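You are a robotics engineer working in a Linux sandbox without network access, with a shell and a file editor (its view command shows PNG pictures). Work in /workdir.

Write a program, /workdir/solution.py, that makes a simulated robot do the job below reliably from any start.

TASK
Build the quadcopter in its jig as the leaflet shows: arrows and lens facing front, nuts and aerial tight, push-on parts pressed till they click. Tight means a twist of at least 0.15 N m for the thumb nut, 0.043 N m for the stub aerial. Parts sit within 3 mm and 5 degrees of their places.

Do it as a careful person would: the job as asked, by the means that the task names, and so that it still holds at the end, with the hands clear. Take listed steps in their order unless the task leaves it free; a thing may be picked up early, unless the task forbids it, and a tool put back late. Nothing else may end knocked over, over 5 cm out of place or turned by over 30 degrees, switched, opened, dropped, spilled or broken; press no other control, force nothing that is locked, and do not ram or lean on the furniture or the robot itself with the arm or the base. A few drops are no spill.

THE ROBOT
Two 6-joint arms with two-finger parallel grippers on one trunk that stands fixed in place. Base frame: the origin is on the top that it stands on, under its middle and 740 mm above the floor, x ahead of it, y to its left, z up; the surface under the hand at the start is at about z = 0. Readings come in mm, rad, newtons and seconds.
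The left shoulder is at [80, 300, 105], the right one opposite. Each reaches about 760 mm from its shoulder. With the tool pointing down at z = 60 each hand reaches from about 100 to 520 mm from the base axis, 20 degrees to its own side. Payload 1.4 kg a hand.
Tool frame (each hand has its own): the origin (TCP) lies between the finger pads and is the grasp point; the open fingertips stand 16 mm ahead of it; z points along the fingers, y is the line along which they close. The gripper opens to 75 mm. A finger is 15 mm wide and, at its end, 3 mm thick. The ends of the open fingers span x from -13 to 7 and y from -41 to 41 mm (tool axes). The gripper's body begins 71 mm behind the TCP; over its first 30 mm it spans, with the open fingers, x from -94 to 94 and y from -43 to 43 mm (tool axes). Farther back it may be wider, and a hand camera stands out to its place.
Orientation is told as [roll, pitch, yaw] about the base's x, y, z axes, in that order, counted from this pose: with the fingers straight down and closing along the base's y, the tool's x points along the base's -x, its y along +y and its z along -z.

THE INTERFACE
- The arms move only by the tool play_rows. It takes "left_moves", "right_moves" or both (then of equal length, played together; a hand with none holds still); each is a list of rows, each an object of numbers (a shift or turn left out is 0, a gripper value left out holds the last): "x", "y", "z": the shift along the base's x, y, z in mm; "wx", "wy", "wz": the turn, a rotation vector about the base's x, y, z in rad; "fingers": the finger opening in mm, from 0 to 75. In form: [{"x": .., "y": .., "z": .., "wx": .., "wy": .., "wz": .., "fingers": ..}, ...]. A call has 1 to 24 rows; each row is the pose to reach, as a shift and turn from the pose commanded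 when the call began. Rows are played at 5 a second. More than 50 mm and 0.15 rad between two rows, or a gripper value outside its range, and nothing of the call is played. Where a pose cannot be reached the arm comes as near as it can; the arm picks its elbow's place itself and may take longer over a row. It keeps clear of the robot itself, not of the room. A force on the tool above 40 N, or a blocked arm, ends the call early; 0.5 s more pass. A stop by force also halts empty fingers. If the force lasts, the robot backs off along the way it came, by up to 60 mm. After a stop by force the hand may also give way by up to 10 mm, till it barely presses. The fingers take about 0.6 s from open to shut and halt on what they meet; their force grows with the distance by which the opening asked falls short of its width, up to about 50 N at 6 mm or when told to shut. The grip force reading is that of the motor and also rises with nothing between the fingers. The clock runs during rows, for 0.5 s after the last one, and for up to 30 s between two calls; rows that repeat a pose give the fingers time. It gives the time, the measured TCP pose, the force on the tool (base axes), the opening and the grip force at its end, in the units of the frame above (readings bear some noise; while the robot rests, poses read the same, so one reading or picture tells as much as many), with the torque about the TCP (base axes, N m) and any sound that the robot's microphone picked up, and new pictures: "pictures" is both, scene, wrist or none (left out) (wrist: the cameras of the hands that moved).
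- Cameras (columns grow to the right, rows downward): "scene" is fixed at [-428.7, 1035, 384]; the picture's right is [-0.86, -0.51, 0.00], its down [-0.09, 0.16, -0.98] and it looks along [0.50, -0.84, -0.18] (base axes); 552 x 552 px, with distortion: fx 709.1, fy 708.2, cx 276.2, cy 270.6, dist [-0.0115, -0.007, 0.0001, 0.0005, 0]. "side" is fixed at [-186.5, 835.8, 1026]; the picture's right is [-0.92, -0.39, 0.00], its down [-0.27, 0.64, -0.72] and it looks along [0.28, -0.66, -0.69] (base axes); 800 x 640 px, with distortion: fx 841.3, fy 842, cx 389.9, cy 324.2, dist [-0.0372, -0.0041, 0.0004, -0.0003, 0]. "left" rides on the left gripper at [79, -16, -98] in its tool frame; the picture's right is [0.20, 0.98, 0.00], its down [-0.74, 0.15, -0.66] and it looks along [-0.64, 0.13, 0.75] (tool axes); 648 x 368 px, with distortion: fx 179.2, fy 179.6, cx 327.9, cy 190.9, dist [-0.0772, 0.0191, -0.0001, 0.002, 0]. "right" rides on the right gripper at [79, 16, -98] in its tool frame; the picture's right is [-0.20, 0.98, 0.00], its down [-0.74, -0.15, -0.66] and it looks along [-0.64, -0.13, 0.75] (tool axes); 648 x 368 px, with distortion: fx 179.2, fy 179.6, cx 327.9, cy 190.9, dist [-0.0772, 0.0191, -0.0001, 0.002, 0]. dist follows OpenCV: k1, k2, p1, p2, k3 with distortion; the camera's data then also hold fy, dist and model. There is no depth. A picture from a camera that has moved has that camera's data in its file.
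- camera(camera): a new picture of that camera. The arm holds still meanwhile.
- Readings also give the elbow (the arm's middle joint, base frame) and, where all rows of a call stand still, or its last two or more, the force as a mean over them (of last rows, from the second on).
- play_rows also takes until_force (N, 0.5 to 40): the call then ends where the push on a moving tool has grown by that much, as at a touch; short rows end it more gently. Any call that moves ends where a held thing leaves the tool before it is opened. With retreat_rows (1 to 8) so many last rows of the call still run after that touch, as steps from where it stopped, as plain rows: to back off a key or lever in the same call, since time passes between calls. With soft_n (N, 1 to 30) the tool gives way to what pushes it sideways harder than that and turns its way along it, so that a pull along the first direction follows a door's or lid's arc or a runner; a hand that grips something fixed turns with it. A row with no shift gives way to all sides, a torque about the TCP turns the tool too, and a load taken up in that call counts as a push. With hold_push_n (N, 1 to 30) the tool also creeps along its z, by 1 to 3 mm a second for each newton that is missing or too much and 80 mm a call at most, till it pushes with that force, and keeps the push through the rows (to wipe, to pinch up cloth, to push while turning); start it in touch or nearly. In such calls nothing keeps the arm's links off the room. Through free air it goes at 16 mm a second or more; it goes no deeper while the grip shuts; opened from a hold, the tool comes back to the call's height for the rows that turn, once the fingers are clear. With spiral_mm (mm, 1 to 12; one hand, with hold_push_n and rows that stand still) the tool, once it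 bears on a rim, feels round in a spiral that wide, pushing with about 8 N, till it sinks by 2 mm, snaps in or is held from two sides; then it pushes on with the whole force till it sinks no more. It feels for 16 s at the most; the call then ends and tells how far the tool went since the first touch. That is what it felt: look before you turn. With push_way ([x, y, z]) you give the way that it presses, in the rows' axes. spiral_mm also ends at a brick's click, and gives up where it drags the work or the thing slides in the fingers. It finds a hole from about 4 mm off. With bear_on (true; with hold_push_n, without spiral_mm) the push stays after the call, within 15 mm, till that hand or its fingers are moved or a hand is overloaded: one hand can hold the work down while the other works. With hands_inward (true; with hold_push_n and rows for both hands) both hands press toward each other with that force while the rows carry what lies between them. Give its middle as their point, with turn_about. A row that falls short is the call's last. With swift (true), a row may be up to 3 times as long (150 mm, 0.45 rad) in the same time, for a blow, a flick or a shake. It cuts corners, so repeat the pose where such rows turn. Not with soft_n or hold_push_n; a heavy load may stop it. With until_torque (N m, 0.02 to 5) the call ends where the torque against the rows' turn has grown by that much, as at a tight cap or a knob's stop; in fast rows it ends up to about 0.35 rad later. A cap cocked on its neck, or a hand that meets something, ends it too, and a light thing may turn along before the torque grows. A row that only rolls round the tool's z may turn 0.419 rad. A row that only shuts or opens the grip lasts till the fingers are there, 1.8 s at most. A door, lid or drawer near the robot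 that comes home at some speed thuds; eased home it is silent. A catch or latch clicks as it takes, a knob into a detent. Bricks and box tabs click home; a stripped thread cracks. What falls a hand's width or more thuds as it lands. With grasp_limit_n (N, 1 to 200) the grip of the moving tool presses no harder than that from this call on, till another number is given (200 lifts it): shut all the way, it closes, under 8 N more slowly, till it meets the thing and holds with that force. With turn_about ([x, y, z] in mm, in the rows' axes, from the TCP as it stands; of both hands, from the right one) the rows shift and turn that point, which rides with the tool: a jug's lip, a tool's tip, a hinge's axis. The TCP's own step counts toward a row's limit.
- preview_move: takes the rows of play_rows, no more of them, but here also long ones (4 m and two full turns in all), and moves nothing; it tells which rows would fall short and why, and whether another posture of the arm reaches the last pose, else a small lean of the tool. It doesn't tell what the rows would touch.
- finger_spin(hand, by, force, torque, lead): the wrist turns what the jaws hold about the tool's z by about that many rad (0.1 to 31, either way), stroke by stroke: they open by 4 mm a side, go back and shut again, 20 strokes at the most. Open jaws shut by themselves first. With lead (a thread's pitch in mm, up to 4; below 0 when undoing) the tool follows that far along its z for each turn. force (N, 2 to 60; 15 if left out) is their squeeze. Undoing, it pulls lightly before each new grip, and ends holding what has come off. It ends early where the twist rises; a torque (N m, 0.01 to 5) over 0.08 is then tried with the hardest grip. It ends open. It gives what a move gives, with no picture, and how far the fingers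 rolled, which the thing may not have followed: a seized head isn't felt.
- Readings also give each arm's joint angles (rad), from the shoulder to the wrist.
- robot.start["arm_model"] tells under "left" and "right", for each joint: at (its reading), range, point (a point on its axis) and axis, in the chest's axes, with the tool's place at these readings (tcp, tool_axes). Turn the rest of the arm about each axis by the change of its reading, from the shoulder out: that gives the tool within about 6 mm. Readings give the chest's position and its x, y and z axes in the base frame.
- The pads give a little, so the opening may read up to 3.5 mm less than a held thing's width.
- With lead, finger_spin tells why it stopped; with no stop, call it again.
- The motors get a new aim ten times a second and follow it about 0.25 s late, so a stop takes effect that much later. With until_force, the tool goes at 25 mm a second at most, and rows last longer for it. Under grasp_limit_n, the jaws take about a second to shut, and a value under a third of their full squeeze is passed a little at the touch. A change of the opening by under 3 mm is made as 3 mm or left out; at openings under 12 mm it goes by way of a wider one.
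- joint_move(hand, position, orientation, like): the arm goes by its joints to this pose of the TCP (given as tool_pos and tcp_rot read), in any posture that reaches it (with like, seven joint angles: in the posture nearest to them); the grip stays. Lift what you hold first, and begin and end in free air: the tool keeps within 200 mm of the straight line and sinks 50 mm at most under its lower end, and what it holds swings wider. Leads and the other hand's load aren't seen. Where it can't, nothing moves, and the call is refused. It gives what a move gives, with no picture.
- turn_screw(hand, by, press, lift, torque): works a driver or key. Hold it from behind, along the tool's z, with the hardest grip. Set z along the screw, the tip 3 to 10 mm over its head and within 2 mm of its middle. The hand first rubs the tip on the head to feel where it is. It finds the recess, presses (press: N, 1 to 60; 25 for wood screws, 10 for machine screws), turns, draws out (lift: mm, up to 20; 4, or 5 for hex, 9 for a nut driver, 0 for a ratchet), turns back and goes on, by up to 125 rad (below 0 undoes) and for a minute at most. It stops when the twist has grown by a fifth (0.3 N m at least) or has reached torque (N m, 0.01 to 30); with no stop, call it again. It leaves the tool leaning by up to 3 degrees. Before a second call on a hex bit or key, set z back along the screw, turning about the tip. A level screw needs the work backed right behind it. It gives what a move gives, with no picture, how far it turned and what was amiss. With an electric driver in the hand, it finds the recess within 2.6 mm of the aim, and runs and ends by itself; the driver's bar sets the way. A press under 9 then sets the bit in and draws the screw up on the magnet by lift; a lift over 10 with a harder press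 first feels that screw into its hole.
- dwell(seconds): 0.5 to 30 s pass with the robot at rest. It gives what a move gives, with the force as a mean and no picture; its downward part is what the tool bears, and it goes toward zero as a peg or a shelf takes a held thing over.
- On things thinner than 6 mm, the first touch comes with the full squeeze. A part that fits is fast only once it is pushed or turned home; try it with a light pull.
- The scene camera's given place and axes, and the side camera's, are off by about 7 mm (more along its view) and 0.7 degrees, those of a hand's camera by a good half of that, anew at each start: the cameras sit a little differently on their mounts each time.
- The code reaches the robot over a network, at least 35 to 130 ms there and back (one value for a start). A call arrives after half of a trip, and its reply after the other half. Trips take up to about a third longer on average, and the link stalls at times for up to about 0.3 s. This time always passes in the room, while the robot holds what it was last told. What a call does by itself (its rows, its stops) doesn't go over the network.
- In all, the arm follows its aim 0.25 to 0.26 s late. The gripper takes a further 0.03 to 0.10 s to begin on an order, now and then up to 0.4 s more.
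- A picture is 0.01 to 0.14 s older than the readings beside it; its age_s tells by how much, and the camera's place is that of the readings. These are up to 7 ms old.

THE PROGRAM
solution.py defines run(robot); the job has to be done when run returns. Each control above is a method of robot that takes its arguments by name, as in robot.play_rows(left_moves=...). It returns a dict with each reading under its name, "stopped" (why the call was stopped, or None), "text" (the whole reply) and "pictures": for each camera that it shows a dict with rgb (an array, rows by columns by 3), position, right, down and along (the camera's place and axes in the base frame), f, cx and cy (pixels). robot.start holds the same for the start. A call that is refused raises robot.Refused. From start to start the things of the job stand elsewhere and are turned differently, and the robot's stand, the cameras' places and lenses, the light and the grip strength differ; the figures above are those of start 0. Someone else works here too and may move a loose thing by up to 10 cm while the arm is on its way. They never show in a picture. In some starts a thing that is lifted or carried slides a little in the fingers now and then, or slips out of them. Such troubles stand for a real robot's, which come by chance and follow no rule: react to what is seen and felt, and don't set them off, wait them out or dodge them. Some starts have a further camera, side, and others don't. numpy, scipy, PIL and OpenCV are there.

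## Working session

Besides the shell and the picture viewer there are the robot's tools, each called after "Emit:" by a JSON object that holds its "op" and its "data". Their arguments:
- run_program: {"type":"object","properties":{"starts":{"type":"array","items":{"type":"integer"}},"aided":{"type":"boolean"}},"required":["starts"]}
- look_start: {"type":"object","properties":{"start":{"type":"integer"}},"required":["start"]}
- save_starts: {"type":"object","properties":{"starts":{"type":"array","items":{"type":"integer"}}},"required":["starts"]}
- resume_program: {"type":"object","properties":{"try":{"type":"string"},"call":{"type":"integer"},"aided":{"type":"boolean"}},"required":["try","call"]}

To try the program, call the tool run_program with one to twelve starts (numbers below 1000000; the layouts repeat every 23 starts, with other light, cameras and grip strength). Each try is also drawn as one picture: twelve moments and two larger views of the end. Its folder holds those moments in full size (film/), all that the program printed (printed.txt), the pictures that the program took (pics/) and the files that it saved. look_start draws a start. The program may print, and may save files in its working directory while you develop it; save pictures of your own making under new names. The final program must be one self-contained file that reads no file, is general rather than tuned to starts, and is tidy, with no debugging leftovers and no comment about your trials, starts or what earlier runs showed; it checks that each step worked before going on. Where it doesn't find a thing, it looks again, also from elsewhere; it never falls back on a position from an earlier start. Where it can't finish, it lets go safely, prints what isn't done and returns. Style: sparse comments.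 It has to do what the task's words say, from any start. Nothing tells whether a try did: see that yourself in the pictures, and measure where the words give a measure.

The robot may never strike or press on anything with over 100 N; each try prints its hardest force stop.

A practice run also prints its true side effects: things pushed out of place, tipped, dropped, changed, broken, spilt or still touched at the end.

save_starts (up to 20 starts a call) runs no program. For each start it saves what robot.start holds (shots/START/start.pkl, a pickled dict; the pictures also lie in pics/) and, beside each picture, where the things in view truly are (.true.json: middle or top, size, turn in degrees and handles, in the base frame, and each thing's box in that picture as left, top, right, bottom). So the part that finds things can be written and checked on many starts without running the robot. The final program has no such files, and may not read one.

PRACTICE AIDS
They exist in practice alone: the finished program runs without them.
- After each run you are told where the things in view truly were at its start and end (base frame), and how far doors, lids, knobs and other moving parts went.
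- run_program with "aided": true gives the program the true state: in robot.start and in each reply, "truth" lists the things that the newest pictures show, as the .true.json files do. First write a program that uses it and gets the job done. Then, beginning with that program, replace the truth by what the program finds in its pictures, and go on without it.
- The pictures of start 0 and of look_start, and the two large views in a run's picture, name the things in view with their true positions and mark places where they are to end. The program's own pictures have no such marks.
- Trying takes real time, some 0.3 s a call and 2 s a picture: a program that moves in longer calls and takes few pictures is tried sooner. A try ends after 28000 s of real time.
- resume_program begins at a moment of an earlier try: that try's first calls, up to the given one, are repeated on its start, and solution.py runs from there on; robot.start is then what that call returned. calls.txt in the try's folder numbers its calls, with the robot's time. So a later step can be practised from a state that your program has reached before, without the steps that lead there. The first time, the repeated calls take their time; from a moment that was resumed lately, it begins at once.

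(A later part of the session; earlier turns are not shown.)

```bash
cd /workdir && cat src/m_job.py src/z_run.py
```

```text
# ---------------------------------------------------------------- the job

class Job(Fitter):
    def __init__(self, cell):
        super().__init__(cell)
        self.done, self.doubts = [], []

    def goal(self, step):
        if step.host is None or step.host >= len(self.done):
            return self.cell.jig.T @ step.seat
        return self.done[step.host].T @ inv(STEPS[step.host].seat) @ step.seat

    def loose(self, kind):
        return [part for part in self.cell.parts if part.kind is kind and part.state == 'loose']

    def choose(self, step):
        """The loose part that is easiest to bring to the step's seat, and its first leg."""
        for attempt in range(3):
            if attempt or not self.loose(step.kind):
                self.cell.find_again(self.loose(step.kind), [], step.kind)
            plans = [Planner(self.cell, part, self.goal(step)) for part in self.loose(step.kind)]
            for plan in sorted(plans, key=lambda plan: getattr(plan.best_leg(), 'cost', np.inf)):
                leg = plan.first_leg()
                if leg:
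                    return plan.part, leg
            for hand in self.cell.hands:
                hand.failed = []
        raise GiveUp(f'no {step.kind.name} is {"within reach" if plans else "to be found"}')

    def recover(self, leg, goal):
        """Gets the hand clear and empty after a fault."""
        for _ in range(3):
            try:
                self.back_off(leg.hand)
                if leg.hand.load:
                    self.put_down(leg._replace(last=True), goal)
                return
            except Fault as fault:
                print(f'While recovering: {fault}.')
        if leg.hand.load:
            raise GiveUp(f'the {leg.hand.load.kind.name} could not be put down')

    def secure(self, hand, part):
        """Gets a part that stands in its place tight or clicked in."""
        for _ in range(3):
            with self.attempt():
                if self.screw_again(hand, part) if part.kind in THREADS else self.clicked(hand) or self.press_from_above(hand, part):
                    return
        self.doubts.append(f'the {part.kind.name} {"has not come tight" if part.kind in THREADS else "has not clicked"}')

    def do_step(self, step):
        faults, moves, goal = 0, 0, self.goal(step)
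        self.aim_at(None if step.host is None else self.done[step.host])
        for _ in range(14):
            (part, leg), home = self.choose(step), step.kind not in (*PUSHED, *THREADS)
            note('==', step.kind.name, part.middle()[:2].round(), leg.hand.side, 'last' if leg.last else 'via', 'cost %.1f pen %.1f' % (leg.cost, leg.hold.penalty), 'tilt %.0f/%.0f' % tuple(np.arccos(min(1, -(T @ leg.grasp)[2, 2])) / DEG for T in (leg.source, leg.target)), 't', max(h.reply['time_s'] for h in self.cell.hands))
            try:
                self.take(part, leg, fussy=moves < 2)
                if leg.last:
                    home = self.fit_part(leg, fussy=faults < 2)
                else:
                    self.put_down(leg, goal)
            except Fault as fault:
                print(f'Trying again: {fault}.')
                if isinstance(fault, Moved):
                    moves += 1
                else:
                    faults += 1
                    leg.hand.failed.append(leg.hand.readings((leg.source if part.state == 'loose' else leg.target) @ leg.grasp))
                self.recover(leg, goal)
            if part.state == 'fitted' and self.stays_in_place(leg.hand, part):
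                if not home:
                    self.secure(leg.hand, part)
                return part
        raise GiveUp(f'the {step.kind.name} could not be fitted')

    @contextlib.contextmanager
    def attempt(self):
        try:
            yield
        except Fault as fault:
            print(f'Trying again: {fault}.')
            self.cell.hand_out().failed.append(self.cell.hand_out().q)
            self.back_off(self.cell.hand_out())

    def true_up(self, hand, nut):
        """The arms creep round while the first nut is run down, and it then clamps all four: sets them straight.

        Tightening turns the base plate to the end of its play in the jig, so the arms are set for that place.
        """
        arms = self.done[:4]
        for allowed in (1.6, 2, 2.3, 2.6):
            self.aim_at(None)
            stop = self.measure(self.done[:5], hand)
            off = [norm((arm.T - self.cell.jig.T @ seat)[:2, 3]) for arm, seat in zip(arms, ARM_SEATS)]
            note('askew', np.round(off, 1), np.round([apply(inv(self.cell.jig.T @ seat), arm.T[:3, 3])[1] for arm, seat in zip(arms, ARM_SEATS)], 1), gap_between(stop, np.eye(4)))
            if max(off) < allowed:
                return
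            with self.attempt():
                self.slacken(hand, nut)
                for arm, seat in zip(arms, ARM_SEATS):
                    with self.attempt():
                        self.straighten(arm, seat, stop)
            self.aim_at(None)
            self.secure(hand, nut)

    def clear_round_jig(self):
        """Moves away the parts that the growing quadcopter would put out of reach."""
        cell = self.cell
        for part in [part for part in cell.parts if abs(part.middle() - cell.jig.T[:3, 3]).max() < 190]:
            number = max(k for k, step in enumerate(STEPS) if step.kind is part.kind)
            goal, to_come = self.goal(STEPS[number]), [Body(step.kind.model, self.goal(step)) for step in STEPS[:number]]
            later = Planner(cell, part, goal, to_come).first_leg()
            if number > 4 and (later is None or later.cost > 22):
                plan = Planner(cell, part, goal)
                plan.add_stations()
                plan.to_go[:plan.ends] = np.inf
                leg = plan.best_leg() or plan.best_leg(rough=True)
                note('clearing', part.kind.name, part.middle().round(), later and later.cost, leg and leg.cost)
                if leg:
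                    try:
                        self.take(part, leg)
                        self.put_down(leg, goal)
                    except Fault:
                        self.recover(leg, goal)

    def build(self):
        if not self.done:
            self.clear_round_jig()
        for step in STEPS[len(self.done):]:
            part = self.do_step(step)
            self.done.append(part)
            for hand in self.cell.hands:
                hand.failed = []
            if len(self.done) == CLAMPED:
                self.true_up(self.cell.hand_out(), part)
            elif len(self.done) == BOLTED:
                self.measure(self.done[:5], self.cell.hand_out())
                self.fast += self.done
            elif len(self.done) > BOLTED:
                self.fast.append(part)
            checkpoint(self)  # DEV

    def look_over(self):
        """Notes the parts that no picture of the finished quadcopter shows in their places."""
        cell, unseen = self.cell, [part for part in self.done if part.kind is not CONTROLLER]
        for hand, slant in itertools.product((cell.hand_out(), cell.other(cell.hand_out())), (0.1, 0.6)):
            view = unseen and cell.look_at(hand, cell.jig.T[:3, 3] + DECK * UP, 210, slant)
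            for part in list(unseen) if view else ():
                self.aim_at(None, part)
                if self.seen_in_place(view, part):
                    unseen.remove(part)
        self.doubts += [f'the {part.kind.name} cannot be seen in its place' for part in unseen]

    def finish(self):
        """Leaves the hands empty and clear of the work."""
        for hand in self.cell.hands:
            with contextlib.suppress(Fault, GiveUp):
                if hand.load:
                    kind = hand.load.kind
                    self.recover(Leg(0, hand, hand.hold, None, None, None, 0, True), self.goal(next(s for s in STEPS if s.kind is kind)))
        for hand, _ in itertools.product(self.cell.hands, range(3)):
            with contextlib.suppress(Fault):
                if abs(hand.q - PARKED).max() > 0.15:
                    self.back_off(hand)
                    self.cell.park(hand)


def run(robot):
    job = Job(Cell(robot))
    try:
        job.cell.take_stock()
        job.build()
        job.look_over()
    except (Fault, GiveUp) as trouble:
        print(f'Stopping: {trouble}.')
    finally:
        job.finish()
    to_do = [f'{step.kind.name} (not fitted)' for step in STEPS[len(job.done):]]
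    print('Not done: ' + '; '.join(job.doubts + to_do) + '.' if job.doubts or to_do else 'The quadcopter is built.')
```

```bash
cd /workdir && cat src/a_geom.py src/b_vision.py
```

```text
"""Builds the quadcopter in its jig, guided by shape models fitted to the hand cameras' pictures."""
import collections
import contextlib
import copy
import functools
import itertools

import cv2
import numpy as np
from scipy.spatial import ConvexHull
from scipy.spatial.transform import Rotation

PI = np.pi
DEG = PI / 180
UP = np.array([0., 0., 1.])
DOWN = np.diag([-1., 1., -1.])


# ---------------------------------------------------------------- poses

def rot(v):
    return cv2.Rodrigues(np.array(v, float))[0]


def rotvec(R):
    w = np.array([R[2, 1] - R[1, 2], R[0, 2] - R[2, 0], R[1, 0] - R[0, 1]]) / 2
    angle = np.arctan2(np.sqrt(w @ w), (np.trace(R[:3, :3]) - 1) / 2)
    return w / np.sinc(angle / PI) if angle < 3 else Rotation.from_matrix(R[:3, :3]).as_rotvec()


def rx(a):
    return rot([a, 0, 0])


def ry(a):
    return rot([0, a, 0])


def rz(a):
    return rot([0, 0, a])


def pose(p=(0, 0, 0), R=None):
    T = np.eye(4)
    T[:3, 3] = p
    if R is not None:
        T[:3, :3] = R
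    return T


def inv(T):
    return pose(-T[:3, 3] @ T[:3, :3], T[:3, :3].T)


def apply(T, points):
    return np.asarray(points, float) @ T[:3, :3].T + T[:3, 3]


def nudged(T, step):
    """T shifted by step[:3] and turned about its own origin by step[3:], both in the outer axes."""
    return pose(T[:3, 3] + step[:3], rot(step[3:]) @ T[:3, :3])


def gap_between(A, B):
    """The step that takes B to A."""
    return np.r_[A[:3, 3] - B[:3, 3], rotvec(A[:3, :3] @ B[:3, :3].T)]


def shifted(T, shift):
    return pose(T[:3, 3] + shift, T[:3, :3])


def heading(T):
    return np.arctan2(T[1, 0], T[0, 0])


def wrap(a, period=2 * PI):
    return (a + period / 2) % period - period / 2


def norm(v):
    return np.linalg.norm(v, axis=-1)


def unit(v):
    return v / np.maximum(norm(v), 1e-9)[..., None]


# ---------------------------------------------------------------- shape models

class Solid:
    """A convex piece of a model. Its colour is that of an upward face when the table looks like TABLE."""

    def __init__(self, points, colour, trust=1.0):
        self.points = np.array(points, float)
        self.colour, self.trust = np.array(colour, float), trust

    def moved(self, T):
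        return Solid(apply(T, self.points), self.colour, self.trust)


def box(x, y, z, colour, trust=1.0):
    return Solid(list(itertools.product(x, y, z)), colour, trust)


def slab(outline, z, colour, trust=1.0):
    return Solid([(x, y, h) for x, y in outline for h in z], colour, trust)


def lathe(profile, colour, at=(0, 0), trust=1.0, sides=None):
    """A convex body of revolution; profile lists (radius, height)."""
    widest = max(r for r, _ in profile)
    n = sides or (12 if widest < 4.2 else 20 if widest < 9.2 else 32)
    a = np.arange(n) * 2 * PI / n
    grow = 1 if sides else 1 + (PI / n) ** 2 / 3
    return Solid([(at[0] + r * grow * c, at[1] + r * grow * s, z) for r, z in profile
                  for c, s in zip(np.cos(a), np.sin(a))], colour, trust)


def rod(r, z, colour, at=(0, 0), trust=1.0):
    return lathe([(r, z[0]), (r, z[1])], colour, at, trust)


def spot(r, z, colour, at=(0, 0), trust=1.0):
    return rod(r, (z - 0.06, z + 0.06), colour, at, trust)


def skin(solids, spacing):
    """Points over the surfaces of convex solids."""
    points = []
    for s in solids:
        for tri in s.points[ConvexHull(s.points).simplices]:
            n = int(norm(tri - tri[[1, 2, 0]]).max() / spacing * 2) + 1
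            points += [np.array([(i, j, n - i - j) for i in range(n + 1) for j in range(n + 1 - i)]) / n @ tri]
    points = np.vstack(points)
    corners = np.vstack([s.points for s in solids if len(s.points) < 12] + [points[:1]])
    return np.vstack([corners, points[np.unique((points / spacing).round(), axis=0, return_index=True)[1]]])


class Model:
    """Solids, with sample points along their edges."""

    def __init__(self, solids, spacing=2.0):
        self.solids = solids
        self.corners = np.vstack([s.points for s in solids])
        self.planes, samples, base = [], [], 0
        for k, s in enumerate(solids):
            hull = ConvexHull(s.points)
            eq = hull.equations
            self.planes.append(eq[np.unique(eq.round(5), axis=0, return_index=True)[1]])
            for f, (tri, around) in enumerate(zip(hull.simplices, hull.neighbors)):
                for c, g in enumerate(around):
                    i, j = tri[c - 1], tri[c - 2]
                    length = norm(s.points[i] - s.points[j])
                    if g < f or eq[f, :3] @ eq[g, :3] > 0.9999 or length < 0.5 or not s.trust:
                        continue
                    n = max(1, round(length / spacing))
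                    samples += [(k, base + i, base + j, (m + 0.5) / n, length / n, *eq[f, :3], *eq[g, :3])
                                for m in range(n)]
            base += len(s.points)
        samples = np.array(samples).reshape(-1, 11)
        self.owner, self.first, self.second = samples[:, :3].astype(int).T
        self.share, self.length = samples[:, 3], samples[:, 4]
        self.face_a, self.face_b = samples[:, 5:8], samples[:, 8:]
        along = self.corners[self.second] - self.corners[self.first]
        self.points = self.corners[self.first] + along * self.share[:, None]
        self.along = unit(along)
        self.sharp = (self.face_a * self.face_b).sum(1) < 0.6
        self.centres = np.array([(s.points.min(0) + s.points.max(0)) / 2 for s in solids])
        self.radii = np.array([norm(s.points - c).max() for s, c in zip(solids, self.centres)])
        self.colours = np.array([s.colour for s in solids])
        self.trust = np.array([s.trust for s in solids])

    def cast(self, eye, rays, depth):
        """For rays that meet the model nearer than depth (which is updated): the solid and its normal."""
        solid, normal = np.full(len(rays), -1), np.zeros((len(rays), 3))
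        to = self.centres - eye
        near = (to ** 2).sum(1)[:, None] - np.maximum(to @ rays.T, 0) ** 2 < self.radii[:, None] ** 2
        for k in np.flatnonzero(near.any(1)):
            idx, eq = np.flatnonzero(near[k]), self.planes[k]
            slope = rays[idx] @ eq[:, :3].T + 1e-12
            t = -(eq[:, :3] @ eye + eq[:, 3]) / slope
            entry = np.where(slope < 0, t, -np.inf)
            face, t_in = entry.argmax(1), entry.max(1)
            hit = (t_in > 0) & (t_in < np.where(slope > 0, t, np.inf).min(1)) & (t_in < depth[idx])
            idx = idx[hit]
            depth[idx], solid[idx], normal[idx] = t_in[hit], k, eq[face[hit], :3]
        return solid, normal


class Body:
    """A model at a pose. spread is None for a known pose, else the prior's 6 x 6 covariance."""

    def __init__(self, model, T, spread=None, tracked=True):
        self.model, self.T, self.spread, self.tracked = model, T, spread, tracked
        self.support = 0.0


def spread_of(shift, turn, R=np.eye(3)):
    """Covariance from standard deviations (mm, degrees) along the axes R."""
    S = np.zeros((6, 6))
    S[:3, :3] = R @ np.diag(np.ones(3) * np.square(shift)) @ R.T
    S[3:, 3:] = R @ np.diag(np.ones(3) * np.square(np.multiply(turn, DEG))) @ R.T
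    return S


# ---------------------------------------------------------------- pictures

TABLE, NEXT_BENCH = np.array([135., 143., 160.]), np.array([172., 160., 140.])
UNSHADE = np.eye(3) - 0.65 * np.outer(unit(TABLE), unit(TABLE))
Layers = collections.namedtuple('Layers', 'image tones bare burnt')


def tones(rgb):
    """Brightness and two colour ratios, on a logarithmic scale."""
    log = np.log(np.maximum(rgb, 0) + 12)
    return np.stack([log.mean(-1), log[..., 0] - log[..., 1], log[..., 2] - log[..., 1]], -1)


class Exposure:
    """A picture, with the gains by colour and by place that give the table its usual colour."""

    def __init__(self, raw, gain=1.0, light=np.ones((2, 2))):
        self.raw, self.gain, self.light = raw, np.float32(gain), np.float32(light)


@functools.lru_cache(4)
def develop(exposure):
    image = exposure.raw * exposure.gain / cv2.resize(exposure.light, exposure.raw.shape[1::-1])[..., None]
    tone = tones(cv2.GaussianBlur(image, (0, 0), 0.7))
    d = tone - np.float32(tones(TABLE))
    unlike = (d[..., 0] / np.where(d[..., 0] > 0, 0.14, 0.2)) ** 2 + (norm(d[..., 1:]) / 0.04) ** 2
    return Layers(image, tone, np.float32(np.exp(-0.5 * unlike)), np.uint8(exposure.raw.min(-1) > 235))


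class View:
    """A picture with its camera's pose T.

    riders are the models that move with the camera. brink is the table's left edge: its normal and distance.
    """

    brink = (0, 1, np.inf)

    def __init__(self, picture, T):
        self.T, self.spread, self.riders = T, None, []
        self.focal = np.array([picture['f'], picture.get('fy', picture['f'])])
        self.centre = np.array([picture['cx'], picture['cy']])
        self.dist = np.array(picture.get('dist', np.zeros(5)), float)
        self.exposure = Exposure(np.array(picture['rgb'], np.uint8))
        self.size = np.array(self.exposure.raw.shape[1::-1])

    def layers(self):
        return develop(self.exposure)

    def pixels(self, local):
        z = np.maximum(local[..., 2], 1e-3)
        x, y = np.clip(local[..., 0] / z, -4, 4), np.clip(local[..., 1] / z, -4, 4)
        k1, k2, p1, p2, k3 = self.dist
        r2 = x * x + y * y
        g = 1 + r2 * (k1 + r2 * (k2 + r2 * k3))
        return np.stack([x * g + 2 * p1 * x * y + p2 * (r2 + 2 * x * x),
                         y * g + 2 * p2 * x * y + p1 * (r2 + 2 * y * y)], -1) * self.focal + self.centre

    def project(self, points):
        return self.pixels((points - self.T[:3, 3]) @ self.T[:3, :3])

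    def rays(self, uv):
        K = np.array([[self.focal[0], 0, self.centre[0]], [0, self.focal[1], self.centre[1]], [0, 0, 1]])
        flat = cv2.undistortPointsIter(np.array(uv, float).reshape(-1, 1, 2), K, self.dist, None, None,
                                       (cv2.TERM_CRITERIA_COUNT, 20, 0)).reshape(-1, 2)
        return unit(np.c_[flat, np.ones(len(flat))]) @ self.T[:3, :3].T

    def on_plane(self, uv, z):
        rays = self.rays(uv)
        return self.T[:3, 3] + rays * ((z - self.T[2, 3]) / np.minimum(rays[:, 2], -0.02))[:, None]

    def inside(self, uv, border=3):
        return ((uv > border) & (uv < self.size - 1 - border)).all(-1)

    def sample(self, uv, layer='image'):
        image = getattr(self.layers(), layer)
        flat = np.asarray(uv, np.float32).reshape(-1, 2)
        grid = np.zeros((len(flat) // 512 + 1, 512, 2), np.float32)
        grid.reshape(-1, 2)[:len(flat)] = flat
        got = cv2.remap(image, grid, None, cv2.INTER_LINEAR, borderMode=cv2.BORDER_REPLICATE)
        return got.reshape(-1, *image.shape[2:])[:len(flat)].reshape(*uv.shape[:-1], *image.shape[2:])

    def with_riders(self, bodies):
        return bodies + [Body(m, self.T @ T, tracked=False) for m, T in self.riders]

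    def trace(self, bodies, rays):
        """Per ray: the body and solid that it meets (-1: none), the distance and the expected colour."""
        depth = np.full(len(rays), 1e5)
        which, solid = np.full(len(rays), -1), np.full(len(rays), -1)
        ground = self.T[:2, 3] - rays[:, :2] * self.T[2, 3] / np.minimum(rays[:, 2:], -0.02)
        colour = np.where((ground @ self.brink[:2] > self.brink[2])[:, None], NEXT_BENCH, TABLE)
        for b, body in enumerate(bodies):
            R = body.T[:3, :3]
            s, normal = body.model.cast((self.T[:3, 3] - body.T[:3, 3]) @ R, rays @ R, depth)
            hit = s >= 0
            which[hit], solid[hit] = b, s[hit]
            shade = 0.58 + 0.42 * np.maximum(normal[hit] @ R[2], -0.3)
            colour[hit] = body.model.colours[s[hit]] * shade[:, None]
        return which, solid, depth, colour


class Edges:
    """The edge points of the tracked bodies that a view should show."""

    def __init__(self, view, bodies):
        eye, found = view.T[:3, 3], []
        for b, body in enumerate(bodies):
            if not body.tracked:
                continue
            m = body.model
            to_eye = (eye - body.T[:3, 3]) @ body.T[:3, :3] - m.points
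            a, c = (to_eye * m.face_a).sum(1) > 0, (to_eye * m.face_b).sum(1) > 0
            idx = np.flatnonzero((a != c) | (a & m.sharp))
            found.append(np.c_[np.full(len(idx), b), idx, m.owner[idx], m.points[idx], apply(body.T, m.points[idx]),
                               m.along[idx] @ body.T[:3, :3].T, m.length[idx], m.trust[m.owner[idx]]])
        rows = np.vstack(found)
        rows = rows[view.inside(view.project(rows[:, 6:9]), 4)]
        body, index, owner = rows[:, :3].astype(int).T
        world, along = rows[:, 6:9], rows[:, 9:12]
        uv = view.project(world)
        tangent = (view.project(world + 0.1 * along) - uv) * 10
        normal = unit(tangent) @ np.array([[0., 1.], [-1., 0.]])
        distance = norm(world - eye)
        side = unit(np.cross(world - eye, along))
        side *= np.sign(((view.project(world + 0.1 * side) - uv) * normal).sum(1))[:, None]
        side *= 0.7 * distance[:, None] / view.focal[0]
        rays = unit(np.vstack([world - side, world + side]) - eye)
        which, solid, depth, colour = (a.reshape(2, len(uv), *a.shape[1:])
                                       for a in view.trace(view.with_riders(bodies), rays))
        own = (which == body) & (solid == owner)
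        covered = ~own & (depth < distance - 2.5)
        change = colour[1] - colour[0]
        keep = own.any(0) & ~covered.any(0) & (norm(change) > 22)
        self.body, self.index, self.local = body[keep], index[keep], rows[keep, 3:6]
        self.uv, self.normal, self.change = uv[keep], normal[keep], change[keep]
        self.sides, self.behind = colour[:, keep], which[:, keep]
        self.weight = (np.minimum(norm(tangent) * rows[:, 12], 4) / 3 * rows[:, 13])[keep]

    def response(self, view, uv):
        """How much the picture looks like each edge at the given pixels (n, k, 2): 0 to about 1."""
        n = self.normal[:, None]
        t = n @ np.array([[0., -0.6], [0.6, 0.]])
        before = (view.sample(uv - n + t) + view.sample(uv - n - t)) / 2
        after = (view.sample(uv + n + t) + view.sample(uv + n - t)) / 2
        step, change = (after - before) @ UNSHADE, self.change @ UNSHADE
        rise = (step * unit(change)[:, None]).sum(-1)
        match = np.maximum(rise, 0) / (norm(step) + 1)
        return rise, match ** 2 * np.tanh(np.maximum(rise, 0) / (0.3 * norm(change)[:, None] + 2.5))

    def search(self, view, reach):
        """Finds each edge along its normal, within reach pixels."""
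        offsets = np.arange(-reach - 0.5, reach + 0.6, 0.5)
        rise, score = self.response(view, self.uv[:, None] + offsets[:, None] * self.normal[:, None])
        peak = (rise[:, 1:-1] >= rise[:, :-2]) & (rise[:, 1:-1] > rise[:, 2:])
        k = (score[:, 1:-1] * peak * np.exp(-0.7 * (offsets[1:-1] / reach) ** 2)).argmax(1)
        n = np.arange(len(k))
        lo, mid, hi = rise[n, k], rise[n, k + 1], rise[n, k + 2]
        self.offset = offsets[k + 1] + 0.25 * np.clip((hi - lo) / np.maximum(2 * mid - lo - hi, 1e-3), -1, 1)
        self.score = score[n, k + 1] * peak[n, k]
        self.seen = self.uv + self.offset[:, None] * self.normal

    def best_shift(self, view, reach, mask=None):
        """The shift of the whole outline in the picture that suits it best."""
        mask = np.ones(len(self.uv), bool) if mask is None else mask
        steps = np.arange(-reach, reach + 0.1, 1.0 if reach < 9 else 1.5)
        shifts = np.array(list(itertools.product(steps, steps)))
        some = self.subset(np.flatnonzero(mask)[::max(1, mask.sum() // 350)])
        total = some.weight @ some.response(view, some.uv[:, None] + shifts)[1] / max(some.weight.sum(), 1e-6)
        k = (total * np.exp(-0.15 * (norm(shifts) / reach) ** 2)).argmax()
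        return shifts[k], total[k]

    def subset(self, idx):
        part = object.__new__(Edges)
        part.uv, part.normal, part.change, part.weight = (self.uv[idx], self.normal[idx], self.change[idx],
                                                          self.weight[idx])
        return part

    def residuals(self, view, bodies):
        """Edge distances in pixels, with the world points and the distances' slopes by them."""
        Ts = np.array([b.T for b in bodies])[self.body]
        world = np.einsum('nij,nj->ni', Ts[:, :3, :3], self.local) + Ts[:, :3, 3]
        uv = view.project(world[:, None] + np.vstack([np.zeros(3), 0.05 * np.eye(3)]))
        slope = ((uv[:, 1:] - uv[:, :1]) * self.normal[:, None]).sum(-1) / 0.05
        return ((self.seen - uv[:, 0]) * self.normal).sum(1), world, slope


EDGE_NOISE = 1.0


def fit(views, bodies, reaches=(5, 3, 2), coarse=0):
    """Moves the views and bodies that have a spread until the models' edges lie on the pictures' edges.

    Leaves in each body the share of its outline that was found (support) and its length in pixels (extent),
    and in each free item its covariance (doubt).
    """
    free = [item for item in views + bodies if item.spread is not None]
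    slot = {id(item): slice(6 * k, 6 * k + 6) for k, item in enumerate(free)}
    priors = [(item.T, np.linalg.inv(item.spread)) for item in free]
    H = np.eye(6 * len(free))
    for stage, reach in enumerate(((0,) if coarse else ()) + tuple(reaches)):
        edges = [Edges(view, bodies) for view in views]
        for view, e in zip(views, edges):
            if not reach:
                e.seen, e.score = e.uv.copy(), np.ones(len(e.uv))
                for b in np.unique(e.body):
                    if view.spread is not None or bodies[b].spread is not None:
                        e.seen[e.body == b] += e.best_shift(view, coarse, e.body == b)[0]
            elif len(e.uv):
                e.search(view, reach)
            else:
                e.seen, e.score = e.uv, np.zeros(0)
        for it in range(4 if free else 0):
            H, g = np.zeros((6 * len(free),) * 2), np.zeros(6 * len(free))
            for item, (T0, info) in zip(free, priors):
                s = slot[id(item)]
                H[s, s] += info
                g[s] += info @ gap_between(T0, item.T)
            for view, e in zip(views, edges):
                r, world, slope = e.residuals(view, bodies)
                J = np.zeros((len(r), len(g)))
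                if view.spread is not None:
                    J[:, slot[id(view)]] = -np.c_[slope, np.cross(world - view.T[:3, 3], slope)]
                for b, body in enumerate(bodies):
                    if body.spread is not None:
                        m = e.body == b
                        J[m, slot[id(body)]] = np.c_[slope[m], np.cross(world[m] - body.T[:3, 3], slope[m])]
                soft = max(reach * (0.6, 0.4, 0.3, 0.25)[it], 0.5) if reach else 30
                w = e.weight * e.score / (1 + (r / soft) ** 2) ** 2 / EDGE_NOISE ** 2
                if not reach:
                    w *= 0.1
                H += J.T @ (J * w[:, None])
                g += J.T @ (w * r)
            step = np.linalg.solve(H, g)
            for item in free:
                item.T = nudged(item.T, step[slot[id(item)]])
    doubt = np.linalg.inv(H)
    for item in free:
        item.doubt = doubt[slot[id(item)], slot[id(item)]]
    found, extent = np.zeros(len(bodies)), np.zeros(len(bodies))
    for view, e in zip(views, edges):
        e.miss = e.residuals(view, bodies)[0]
        np.add.at(found, e.body, e.weight * np.minimum(e.score * 1.5, 1) * np.exp(-0.5 * (e.miss / 0.8) ** 2))
        np.add.at(extent, e.body, e.weight)
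    for body, f, n in zip(bodies, found, extent):
        body.support, body.extent = f / max(n, 1e-6), 3 * n
    return edges
```

```bash
cd /workdir && cat src/c_models.py src/e_room.py src/f_find.py
```

```text
# ---------------------------------------------------------------- the things, in mm, as they sit in the finished quadcopter

GREY, BLACK, STEEL, WHITE = (178, 175, 170), (62, 62, 64), (190, 190, 190), (205, 205, 208)
MOSS, BRASS, HOLE, COAL = (68, 84, 74), (170, 135, 60), (25, 25, 28), (52, 52, 56)
RED, SAGE, COPPER, GREEN = (175, 52, 47), (85, 105, 97), (120, 75, 45), (55, 97, 70)
BLUE, YELLOW, SLATE = (48, 76, 135), (205, 155, 58), (88, 91, 99)
TEAL, ORANGE = (46, 135, 153), (215, 95, 42)
DECK, STUD, MAST, STUD_TO_MOTOR = 30.0, 33.9, 59.8, 65.05
CORNERS = [(1, 1), (1, -1), (-1, -1), (-1, 1)]


def rounded(x, y, z, r, colour):
    cuts = [(0, r, r), (r, 0, r), (r, r, 0), (0.42 * r,) * 3, (0.3 * r, 0.3 * r, r), (0.3 * r, r, 0.3 * r),
            (r, 0.3 * r, 0.3 * r)]
    return Solid([p for a, b, c in cuts for p in itertools.product((a - x, x - a), (b - y, y - b), (c, z - c))], colour)


def rim(x, y, wall, z, colour):
    inner = (x[0] + wall, x[1] - wall)
    return [box((x[0], inner[0]), (-y, y), z, colour), box((inner[1], x[1]), (-y, y), z, colour),
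            box(inner, (-y, wall - y), z, colour), box(inner, (y - wall, y), z, colour)]


def arrow(base, tip, width, z):
    return slab([(base, -width), (base, width), (tip, 0)], (z, z + 0.2), WHITE)


def plate_solids():
    z = (DECK - 3, DECK)
    solids = [box((-43.5, 43.5), (-43.5, 43.5), z, BLACK), arrow(6.9, -9.5, 7.7, DECK),
              box((-77.3, -43.5), (-15.7, 15.7), z, BLACK), box((43.5, 89.2), (-32.2, 32.2), z, BLACK),
              box((-11.75, 11.75), (-69.4, -43.5), z, BLACK), box((-11.75, 11.75), (43.5, 69.4), z, BLACK),
              rod(4.6, (DECK, 36.4), BRASS, (0, -MAST)), rod(2.7, (36.4, 42.2), BRASS, (0, -MAST)),
              rod(2.9, (DECK, 40), STEEL, (0, MAST))]
    solids += rim((-76.1, -49.3), 14.38, 3, (DECK, 35.2), YELLOW) + rim((50.5, 87.15), 31.57, 2.9, (DECK, 37.9), MOSS)
    for a, b in CORNERS:
        solids += [rod(2.25, (DECK, 50.8), STEEL, (STUD * a, STUD * b)), rod(1.46, (DECK, 34.7), STEEL, (20.9 * a, 20.9 * b))]
    return solids


def stand_solids():
    solids = [box((-97, 97), (-97, 97), (0, 8), GREY)]
    for a, b in CORNERS:
        solids += [rod(10.7, (8, DECK), GREY, (79.7 * a, 79.7 * b)), rod(10, (8, 12), HOLE, (STUD * a, STUD * b), 0.3),
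                   rod(5.4, (12, DECK - 3), HOLE, (STUD * a, STUD * b), 0.3)]
    return solids


def finger_solids(gap):
    solids = []
    for s in (-1, 1):
        tip = [(6.2, 0.2, 15.8), (6.2, 2.8, 15.8), (-5.8, 0.2, 15.8), (-5.8, 2.8, 15.8)]
        knee = [(6.3, 0.2, -11.4), (6.3, 7.6, -11.4), (-27, 0.2, -11.4), (-27, 3, -11.4)]
        root = [(6.1, 0.2, -44.7), (6.1, 21.6, -44.7), (-43, 0.2, -27), (-63, 0.2, -42), (-63, 15, -42)]
        solids += [Solid([(x, s * (gap / 2 + y), z) for x, y, z in piece], BLACK) for piece in (tip + knee, knee + root)]
        solids.append(box((-94, 9), (s * (gap / 2 + 0.2), s * (gap / 2 + 30)), (-70, -42.5), BLACK, 0))
    return solids + [box((-94, 12), (-50, 50), (-160, -62), BLACK, 0)]


@functools.lru_cache(64)
def gripper_model(gap):
    return Model(finger_solids(gap), 1.5)


def arm_solids():
    wires = [box((-50, -11), (y - 0.9, y + 0.9), (4.2, 5), colour, 0.2)
             for y, colour in ((1.9, (160, 135, 65)), (0, COAL), (-1.9, (140, 68, 58)))]
    return [box((-89.2, -8), (-8.1, 8.1), (0, 4.2), SAGE), rod(12.4, (0, 4.21), SAGE), rod(10, (4.2, 8.5), COPPER),
            lathe([(11.7, 8.5), (11.7, 18.6), (7.7, 20.8)], COAL), rod(1.66, (20.8, 27.8), STEEL),
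            spot(2.94, 4.2, HOLE, (-STUD_TO_MOTOR, 0)), spot(2.37, 4.2, HOLE, (-83.44, 0))] + wires


def board_solids():
    solids = [box((-43, 43), (-43, 43), (0, 2.5), GREEN), box((-13.5, 13.5), (-13.5, 13.5), (2.5, 13.2), (150, 150, 153)),
              arrow(-30.3, -41.9, 5.4, 2.5), box((32, 41), (-9.1, 9.1), (2.5, 4), YELLOW)]
    for s in (-1, 1):
        solids += [rod(1.66, (13.2, 18.8), BRASS, (0, 10 * s))] + [spot(3, 2.5, HOLE, (x, 34 * s)) for x in (-34, 34)]
        solids += [box((x - 3.07, x + 3.07), (29.4 * s, 37.4 * s), (2.5, 3), COAL) for x in (-12, 0, 12)]
    return solids


def controller_solids():
    return [box((-16, 16), (-16, 16), (0, 8.55), BLUE), arrow(-0.3, -12.2, 5.6, 8.55),
            box((6.1, 13.85), (-5.9, 5.9), (8.55, 9.4), COAL)] + [spot(2.2, 8.55, HOLE, (0, y)) for y in (-10, 10)]


def propeller_solids(colour, twist):
    a = np.arange(24) * PI / 12
    outline = np.c_[21.2 * np.cos(a), 7.55 * np.sin(a), 0 * a]
    blade = Solid(np.vstack([outline, 0.7 * outline[::2] + 0.8 * UP, 0.7 * outline[::2] - 0.8 * UP]), colour)
    return [lathe([(6, 0), (6, 13), (0.8, 17)], colour)] + [
        blade.moved(pose(R=rz(turn)) @ pose((22.7, 0, 4.6), rx(twist))) for turn in (0, PI)]


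class Kind:
    """A kind of part. fold counts the turns about z after which it looks the same; 0 is for round things."""

    def __init__(self, name, solids, key, fold=1, count=1, lies=False):
        self.name, self.model, self.key, self.fold, self.count = name, Model(solids, 1.5), key, fold, count
        hulls = [ConvexHull(s.points) for s in solids]
        self.middle = np.average(self.model.centres, 0, [h.volume for h in hulls])
        keyed = (self.model.colours == key).all(1)
        self.key_middle = self.model.centres[keyed].mean(0)
        self.key_area = sum(h.area / 4 for h, k in zip(hulls, keyed) if k)
        self.radius = norm(self.model.corners - self.middle).max()
        self.skin = skin(solids, 7)
        self.rests = self.stable_poses()
        self.usual = [k for k, T in enumerate(self.rests) if k == 0 or lies and abs(T[2, 2]) < 0.5]

    def stable_poses(self):
        """The ways it can lie on a table, upright first, with its middle over the origin."""
        hull, ups = ConvexHull(self.model.corners), [UP]
        heights = -hull.equations @ np.r_[self.middle, 1]
        for k in np.argsort(heights):
            up = -hull.equations[k, :3]
            if (hull.equations @ np.r_[self.middle - up * heights[k], 1]).max() < 1e-3:
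                up = up if self.fold else np.array([np.hypot(*up[:2]), 0, up[2]])
                twins = [up, up * [-1, -1, 1]] if self.fold == 2 else [up]
                if max(u @ t for u in ups for t in twins) < 0.85:
                    ups.append(up)
        poses = []
        for up in ups:
            R = rot(unit(np.cross(up, UP) + [0, 1e-7, 0]) * np.arccos(np.clip(up[2], -1, 1)))
            poses.append(pose([*(-R @ self.middle)[:2], -(self.model.corners @ R[2]).min()], R))
        return poses


PLATE, STAND = Model(plate_solids(), 1.5), Model(stand_solids(), 1.5)
JIG = Kind('jig', stand_solids() + plate_solids(), YELLOW)
ARM = Kind('motor arm', arm_solids(), COAL, count=4)
BOARD = Kind('power board', board_solids(), GREEN)
NUT = Kind('thumb nut', [rod(6.7, (0, 9.5), RED), rod(12.5, (9.5, 19), RED), spot(2.5, 19, HOLE), spot(2.5, 0.06, HOLE)],
           RED, 0, 4)
CONTROLLER = Kind('flight controller', controller_solids(), BLUE)
DOME = Kind('dome cover', [lathe([(27.5, 0), (27.5, 25.6), (24, 33.9), (14, 38.5), (4, 40)], YELLOW)], YELLOW, 0)
BATTERY = Kind('battery', [rounded(14.35, 28, 25.5, 2.5, SLATE), box((-14.6, 14.6), (-8.8, 8.8), (5, 25.7), YELLOW)],
               YELLOW, 2)
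NOSE = Kind('nose camera', [rounded(9.9, 10.95, 24, 1.5, WHITE),
                            rod(6.75, (9.9, 16.9), COAL).moved(pose((0, 0, 15.2), ry(-PI / 2)))], WHITE)
PUCK = Kind('positioning puck', [rod(8.65, (0, 12.2), COAL), rod(6.6, (12.2, 24), COAL),
                                 lathe([(12.1, 24), (12.9, 25), (12.9, 32), (10.9, 34)], WHITE)], WHITE, 0, lies=True)
AERIAL = Kind('stub aerial', [rod(7.14, (0, 9.2), BRASS), lathe([(6.92, 9.2), (6.12, 40.5), (4.3, 42)], COAL),
                              spot(3.1, 0.05, HOLE)], COAL, 0, lies=True)
TEAL_PROP = Kind('teal propeller', propeller_solids(TEAL, 0.3), TEAL, 2, 2)
ORANGE_PROP = Kind('orange propeller', propeller_solids(ORANGE, -0.3), ORANGE, 2, 2)
KINDS = [BOARD, DOME, BATTERY, TEAL_PROP, ORANGE_PROP, CONTROLLER, NUT, PUCK, NOSE, ARM, AERIAL]


# ---------------------------------------------------------------- room to move

FINGER_TIP = skin(finger_solids(0)[3:4], 3)
FINGER_ROOT = skin(finger_solids(0)[4:6], 11)
HAND = {side: skin([box((-94, 12), (-45, 45), (-160, -64), BLACK),
                    box((-21, 21), (-21, 21), (-24, 2), BLACK).moved(MOUNT[side]),
                    box((12, 70), (-15, 15), (-135, -100), BLACK)], 13) for side in SIDES}
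LINKS = [(2, skin([box((-45, 260), (-38, 38), (-40, 95), BLACK)], 40)),
         (3, skin([box((-40, 100), (-36, 36), (-108, 35), BLACK)], 25))]
BULK = [(1, (0, 0, 60), 50), (1, (0, 0, 160), 45), (2, (0, 0, 10), 60), (2, (90, 0, 60), 42), (2, (170, 0, 60), 42),
        (3, (0, 0, 0), 50), (3, (55, 0, -70), 50), (5, (0, 0, -20), 50), (5, (0, 0, -100), 85),
        (5, (-120, 0, -60), 38), (5, (-44, 0, -150), 48)]

# The robot will not move a hand (balls: middle and radius) into its own parts (rounded boxes: middle, half size and
# radius). These are those of the trunk, the first link and the upper arm.
HAND_BALLS = [(-14, 0, -101, 30), (-53, 0, -100, 33), (-49, 0, -165, 31)]
FINGER_BALLS = [(-3, 0, 0, 13), (-65, 4, -62, 27), (-3, 15, -58, 16)]
OWN_PARTS = [[(59, 299, 18, 4, 75, 25, 36), (49, 300, 0, 2, 0, 70, 46), (-8, 0, 21, 0, 0, 41, 53), (-20, 0, 0, 0, 0, 400, 17)],
             [(14, 0, 93, 9, 1, 3, 40)], [(1, 0, 17, 2, 0, 14, 43), (0, 0, 134, 1, 8, 130, 33)]]


def finger_points(points, gap):
    one = points + [0, gap / 2, 0]
    return np.vstack([one, one * [1, -1, 1]])


def placed(T, points):
    """Points in many frames at once: (..., n, 3)."""
    return points @ np.swapaxes(T[..., :3, :3], -1, -2) + T[..., None, :3, 3]


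def bulk(frames):
    """Middles of the balls that stand for an arm."""
    return np.stack([placed(frames[..., k, :, :], np.array([at], float))[..., 0, :] for k, at, _ in BULK], -2)


def apart(frames, other):
    """The distance between two arms."""
    radii = np.array([r for *_, r in BULK])
    return (norm(bulk(frames)[..., None, :] - bulk(other)) - radii - radii[:, None]).min((-1, -2))


def off_itself(side, q, gap):
    """The distance between a hand and the robot's own parts, by the joints' readings."""
    balls = np.array(HAND_BALLS + [(85, MOUNT[side][1, 3], -110, 17)]
                     + [(x, s * (gap / 2 + y), z, r) for x, y, z, r in FINGER_BALLS for s in (1, -1)])
    frames = links(side, q)
    points = placed(frames[..., -1, :, :] @ FLANGE, balls[:, :3])
    local = [points] + [placed(np.linalg.inv(frames[..., k, :, :]), points) for k in (0, 1)]
    local[0][..., 1] = abs(points[..., 1])
    return np.min([(norm(np.maximum(abs(at - part[:3]) - part[3:6], 0)) - part[6] - balls[:, 3]).min(-1)
                   for at, parts in zip(local, OWN_PARTS) for part in parts], 0)


class Heights:
    """A map of how high things stand, in tenths of a millimetre and a cell to the millimetre."""

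    ORIGIN, SHAPE = np.array([-200, -640]), (1400, 1050)

    def __init__(self, ground=0, solids=()):
        self.map = np.zeros(self.SHAPE, np.int16)
        self.map[:] = ground
        for points in solids:
            cells = points[:, :2] - self.ORIGIN
            lo = np.maximum(cells.min(0).astype(int) - 1, 0)
            patch = self.map[lo[1]:int(cells[:, 1].max()) + 3, lo[0]:int(cells[:, 0].max()) + 3]
            if patch.size:
                outline = cv2.convexHull(np.round((cells - lo) * 8).astype(np.int32))
                mask = cv2.fillConvexPoly(np.zeros(patch.shape, np.uint8), outline, 1, shift=3)
                np.maximum(patch, mask * np.int16(10 * points[:, 2].max()), out=patch)
        self.wider = {0: self.map}

    @classmethod
    def cells(cls):
        return np.float32(np.ogrid[:cls.SHAPE[1]] + cls.ORIGIN[0]), np.float32(np.ogrid[:cls.SHAPE[0]] + cls.ORIGIN[1])[:, None]

    @classmethod
    def lookup(cls, values, points):
        i = np.clip((points[..., 1] - cls.ORIGIN[1] + 0.5).astype(int), 0, cls.SHAPE[0] - 1)
        j = np.clip((points[..., 0] - cls.ORIGIN[0] + 0.5).astype(int), 0, cls.SHAPE[1] - 1)
        return values[i, j]

    def above(self, points, margin):
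        """The points' heights over whatever stands within margin of them."""
        if margin not in self.wider:
            grown = self.map
            for k in range(margin):
                grown = cv2.dilate(grown, cv2.getStructuringElement(cv2.MORPH_RECT if k % 2 else cv2.MORPH_CROSS, (3, 3)))
            self.wider[margin] = grown
        return points[..., 2] - self.lookup(self.wider[margin], points) / 10

    def room(self, side, frames, gap, extra=0, load=None):
        """By how much an arm with these link frames clears everything; extra widens the margins."""
        if frames.ndim > 3 and len(frames) > 150:
            return np.concatenate([self.room(side, frames[k:k + 150], gap, extra, load) for k in range(0, len(frames), 150)])
        tool = frames[..., -1, :, :] @ FLANGE
        body = np.vstack([finger_points(FINGER_ROOT, gap), HAND[side]])
        tips = finger_points(FINGER_TIP, gap) if load is None else np.vstack([finger_points(FINGER_TIP, gap), load])
        room = np.minimum(self.above(placed(tool, tips[::3] if extra > 4 else tips), max(2 + extra, 1)).min(-1),
                          self.above(placed(tool, body), 6 + extra).min(-1) - 3)
        for k, points in LINKS:
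            room = np.minimum(room, self.above(placed(frames[..., k, :, :], points), 6 + extra).min(-1) - 10)
        return room


# ---------------------------------------------------------------- finding things in a picture

def likeness(seen, wanted, slack=0.33):
    """How well (0 to 1) tones match, allowing for shade and sheen."""
    d, depth = seen - wanted, norm(wanted[..., 1:])
    way = unit(wanted[..., 1:] + 1e-6)
    along, across = (d[..., 1:] * way).sum(-1), d[..., 1] * way[..., 1] - d[..., 2] * way[..., 0]
    return np.exp(-0.5 * ((d[..., 0] / slack) ** 2 + (along / (0.05 + 0.3 * depth)) ** 2
                          + (across / (0.05 + 0.13 * depth)) ** 2))


def grid(lo, hi, step):
    return np.stack(np.meshgrid(np.arange(lo[0], hi[0], step), np.arange(lo[1], hi[1], step)), -1)


def reduced(view, shape):
    return cv2.resize(np.float32(view.exposure.raw), shape[::-1], interpolation=cv2.INTER_AREA)


def even_out(view, on_table, table_colour):
    """Scales the picture so that the table has its usual colour everywhere; on_table marks every fourth pixel."""
    d = tones(reduced(view, on_table.shape)) - tones(table_colour)
    plain = on_table & (norm(d[..., 1:]) < 0.06) & (abs(d[..., 0]) < 0.6)
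    usual = np.median(d[plain, 0]) if plain.sum() > 100 else 0
    shade = cv2.medianBlur(np.uint8(128 + 200 * np.where(plain, d[..., 0], usual)), 25)
    view.exposure = Exposure(view.exposure.raw, TABLE / table_colour, np.exp(cv2.blur(np.float32(shade), (9, 9)) / 200 - 0.64))


def blots(view, colour, mask=True):
    """Patches of a colour within the mask: middle and area in pixels."""
    colour, layers = np.array(colour, float), view.layers()
    shades = colour, 0.68 * colour, 0.6 * colour + 0.3 * colour.mean()
    like = np.max([likeness(layers.tones, np.float32(tones(shade))) for shade in shades], 0)
    found = np.uint8((like * (1 - layers.bare) > 0.45) & mask)
    found = cv2.morphologyEx(found, cv2.MORPH_CLOSE, np.ones((3, 3)))
    if (colour == WHITE).all():  # parts them from the table's thin pale edge
        found = cv2.morphologyEx(found, cv2.MORPH_OPEN, np.ones((4, 4)))
    _, _, stats, middles = cv2.connectedComponentsWithStats(found)
    return [(m, a) for m, a in zip(middles[1:], stats[1:, cv2.CC_STAT_AREA]) if a >= 12]


class Look:
    """What a body would look like in a view, on a thinned-out set of pixels."""

    def __init__(self, view, body, pixels=500, others=()):
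        uv = view.project(apply(body.T, body.model.corners))
        lo, hi = np.clip(uv.min(0) - 3, -60, view.size), np.clip(uv.max(0) + 4, 1, view.size + 60)
        step = max(1.0, np.sqrt(np.prod(np.maximum(hi - lo, 1)) / pixels))
        uv = grid(lo, np.maximum(hi, lo + 1), step)
        which, solid, depth, colour = view.trace([body, *others], view.rays(uv))
        own = (which == 0).reshape(uv.shape[:2])
        self.whole = (view.trace([body], view.rays(uv))[0] == 0).sum() if others else own.sum()
        self.uv, self.colour = uv[own], colour[which == 0]
        self.area = (step * depth[which == 0].mean() / view.focal[0]) ** 2 if own.any() else 0.0

    def scores(self, view, shifts, glares=()):
        """Per shift and pixel: 1 where the picture shows the body, below 0 where it shows bare table."""
        uv, wanted = self.uv + shifts[:, None], tones(self.colour)
        tone, bare, vivid = view.sample(uv, 'tones'), view.sample(uv, 'bare'), norm(wanted[:, 1:]) > 0.3
        like = np.max([likeness(tone, wanted)] + [0.8 * vivid * likeness(tone, tones(np.minimum(self.colour + glare, 255)), 0.2)
                                                  for glare in glares], 0)
        return (like * (1 - bare) - (1 - like) * (0.1 + 0.6 * bare)) * view.inside(uv, 0)


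def resting(kind, rest, at, turn):
    return pose([at[0], at[1], 0], rz(turn)) @ kind.rests[rest]


def laid_flat(kind, rest, T):
    return resting(kind, rest, apply(T, kind.middle), heading(T @ inv(kind.rests[rest])))


def guesses(view, kind, rest, middle, reach):
    """Poses in which a part would account for a patch of colour, the likeliest first."""
    T = kind.rests[rest]
    key = apply(T, kind.key_middle)
    at = view.on_plane(middle, key[2])[0]
    span = 2 * PI / (kind.fold or 1) if rest == 0 else 2 * PI
    turns = [0] if not kind.fold and abs(T[2, 2]) > 0.9 else np.arange(0, span - 0.01, 5 * DEG if kind.radius > 40 else 15 * DEG)
    shifts = grid((-reach, -reach), (reach + 0.1, reach + 0.1), reach / 3).reshape(-1, 2)
    found = []
    for turn in turns:
        body = Body(kind.model, resting(kind, rest, at - rz(turn) @ key, turn))
        look = Look(view, body)
        if len(look.uv) > 5:
            total = look.scores(view, shifts).sum(1) * look.area
            found.append((total.max(), turn, shifted(body.T, view.on_plane(middle + shifts[total.argmax()], key[2])[0] - at)))
    kept = []
    for total, turn, T in sorted(found, key=lambda f: -f[0]):
        if total > 0.8 * max(f[0] for f in found) and all(abs(wrap(turn - t, span)) > 0.7 for t, _ in kept):
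            kept.append((turn, T))
    return [T for _, T in kept[:4]]


class Part(Body):
    """state is loose, held or fitted; rest tells in which of its kind's ways a loose part lies."""

    def __init__(self, kind, T, rest=0):
        super().__init__(kind.model, T)
        self.kind, self.rest, self.state = kind, rest, 'loose'

    def middle(self):
        return apply(self.T, self.kind.middle)

    def looks_right(self):
        return self.shown > 0.5 and self.match > 0.1 and self.support > 0.45 and self.support + self.match > 0.85

    def seems_there(self):
        """A milder test, for a part that is expected and lies in the gripper's shadow."""
        return self.match > -0.15 and self.support + max(self.match, 0) > 0.42

    def is_gone(self):
        """Whether much bare table shows in its place. Glare alone does not make it so."""
        return self.match < -0.22 and self.support < 0.45


def backdrop(bodies, around, within=170):
    return [Body(b.model, b.T, tracked=False) for b in bodies if norm(b.T[:3, 3] - around) < within]


def refit(view, part, others, shift=4, coarse=0, turn=8):
    """A loose part as this view has it, judged."""
    seen = Part(part.kind, part.T, part.rest)
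    seen.spread = spread_of((shift, shift, 0.02), (0.02, 0.02, turn))
    others = backdrop(others, part.T[:3, 3])
    fit([view], [seen, *others], (4, 2.5, 1.5), coarse)
    judge(view, seen, others)
    return seen


def explain(view, middle, area, kinds, others, any_rest=False):
    """The part that best accounts for a patch of colour, or None."""
    found = []
    for kind in kinds:
        scale = view.focal[0] / norm(view.on_plane(middle, 10)[0] - view.T[:3, 3])
        if 0.2 < area / scale ** 2 / kind.key_area < 4.5:
            for rest in range(len(kind.rests)) if any_rest else kind.usual:
                found += [refit(view, Part(kind, T, rest), others)
                          for T in guesses(view, kind, rest, middle, max(3, 0.3 * scale * kind.radius))]
    return max(found, key=lambda part: part.merit * (1 if part.rest in part.kind.usual else 0.7), default=None)


def judge(view, body, others=()):
    """Leaves in the body the share of its area that looks right (match) and that area in square mm (merit)."""
    look = Look(view, body, 2500, view.with_riders(list(others)))
    scores = look.scores(view, np.zeros((1, 2)), (50, 100))[0]
    body.match = scores.mean() if len(scores) > 5 else 0.0
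    body.shown = len(scores) and view.inside(look.uv, 0).mean() * len(scores) / look.whole
    body.merit = scores.sum() * look.area * (0.3 + body.support)


def find_jig(view):
    """The jig in a view whose pose is only roughly known, or None."""
    best = None
    for middle, area in blots(view, YELLOW):
        at = view.on_plane(middle, DECK)[0]
        if not 40 < area * (norm(at - view.T[:3, 3]) / view.focal[0]) ** 2 < 1500 or norm((at[:2] - [300, 0]) / [170, 220]) > 1:
            continue
        for T in guesses(view, JIG, 0, middle, 9):
            rough = Body(JIG.model, T)
            judge(view, rough)
            for farther in (0, -0.07, 0.07) if rough.match > 0.1 else ():
                body = Body(JIG.model, shifted(T, farther * (at - view.T[:3, 3])), spread_of(15, 4))
                fit([view], [body], (10, 7, 5, 4, 3, 2))
                if body.extent > 500 and body.support > (best.support if best else 0.45):
                    best = body
    return best
```

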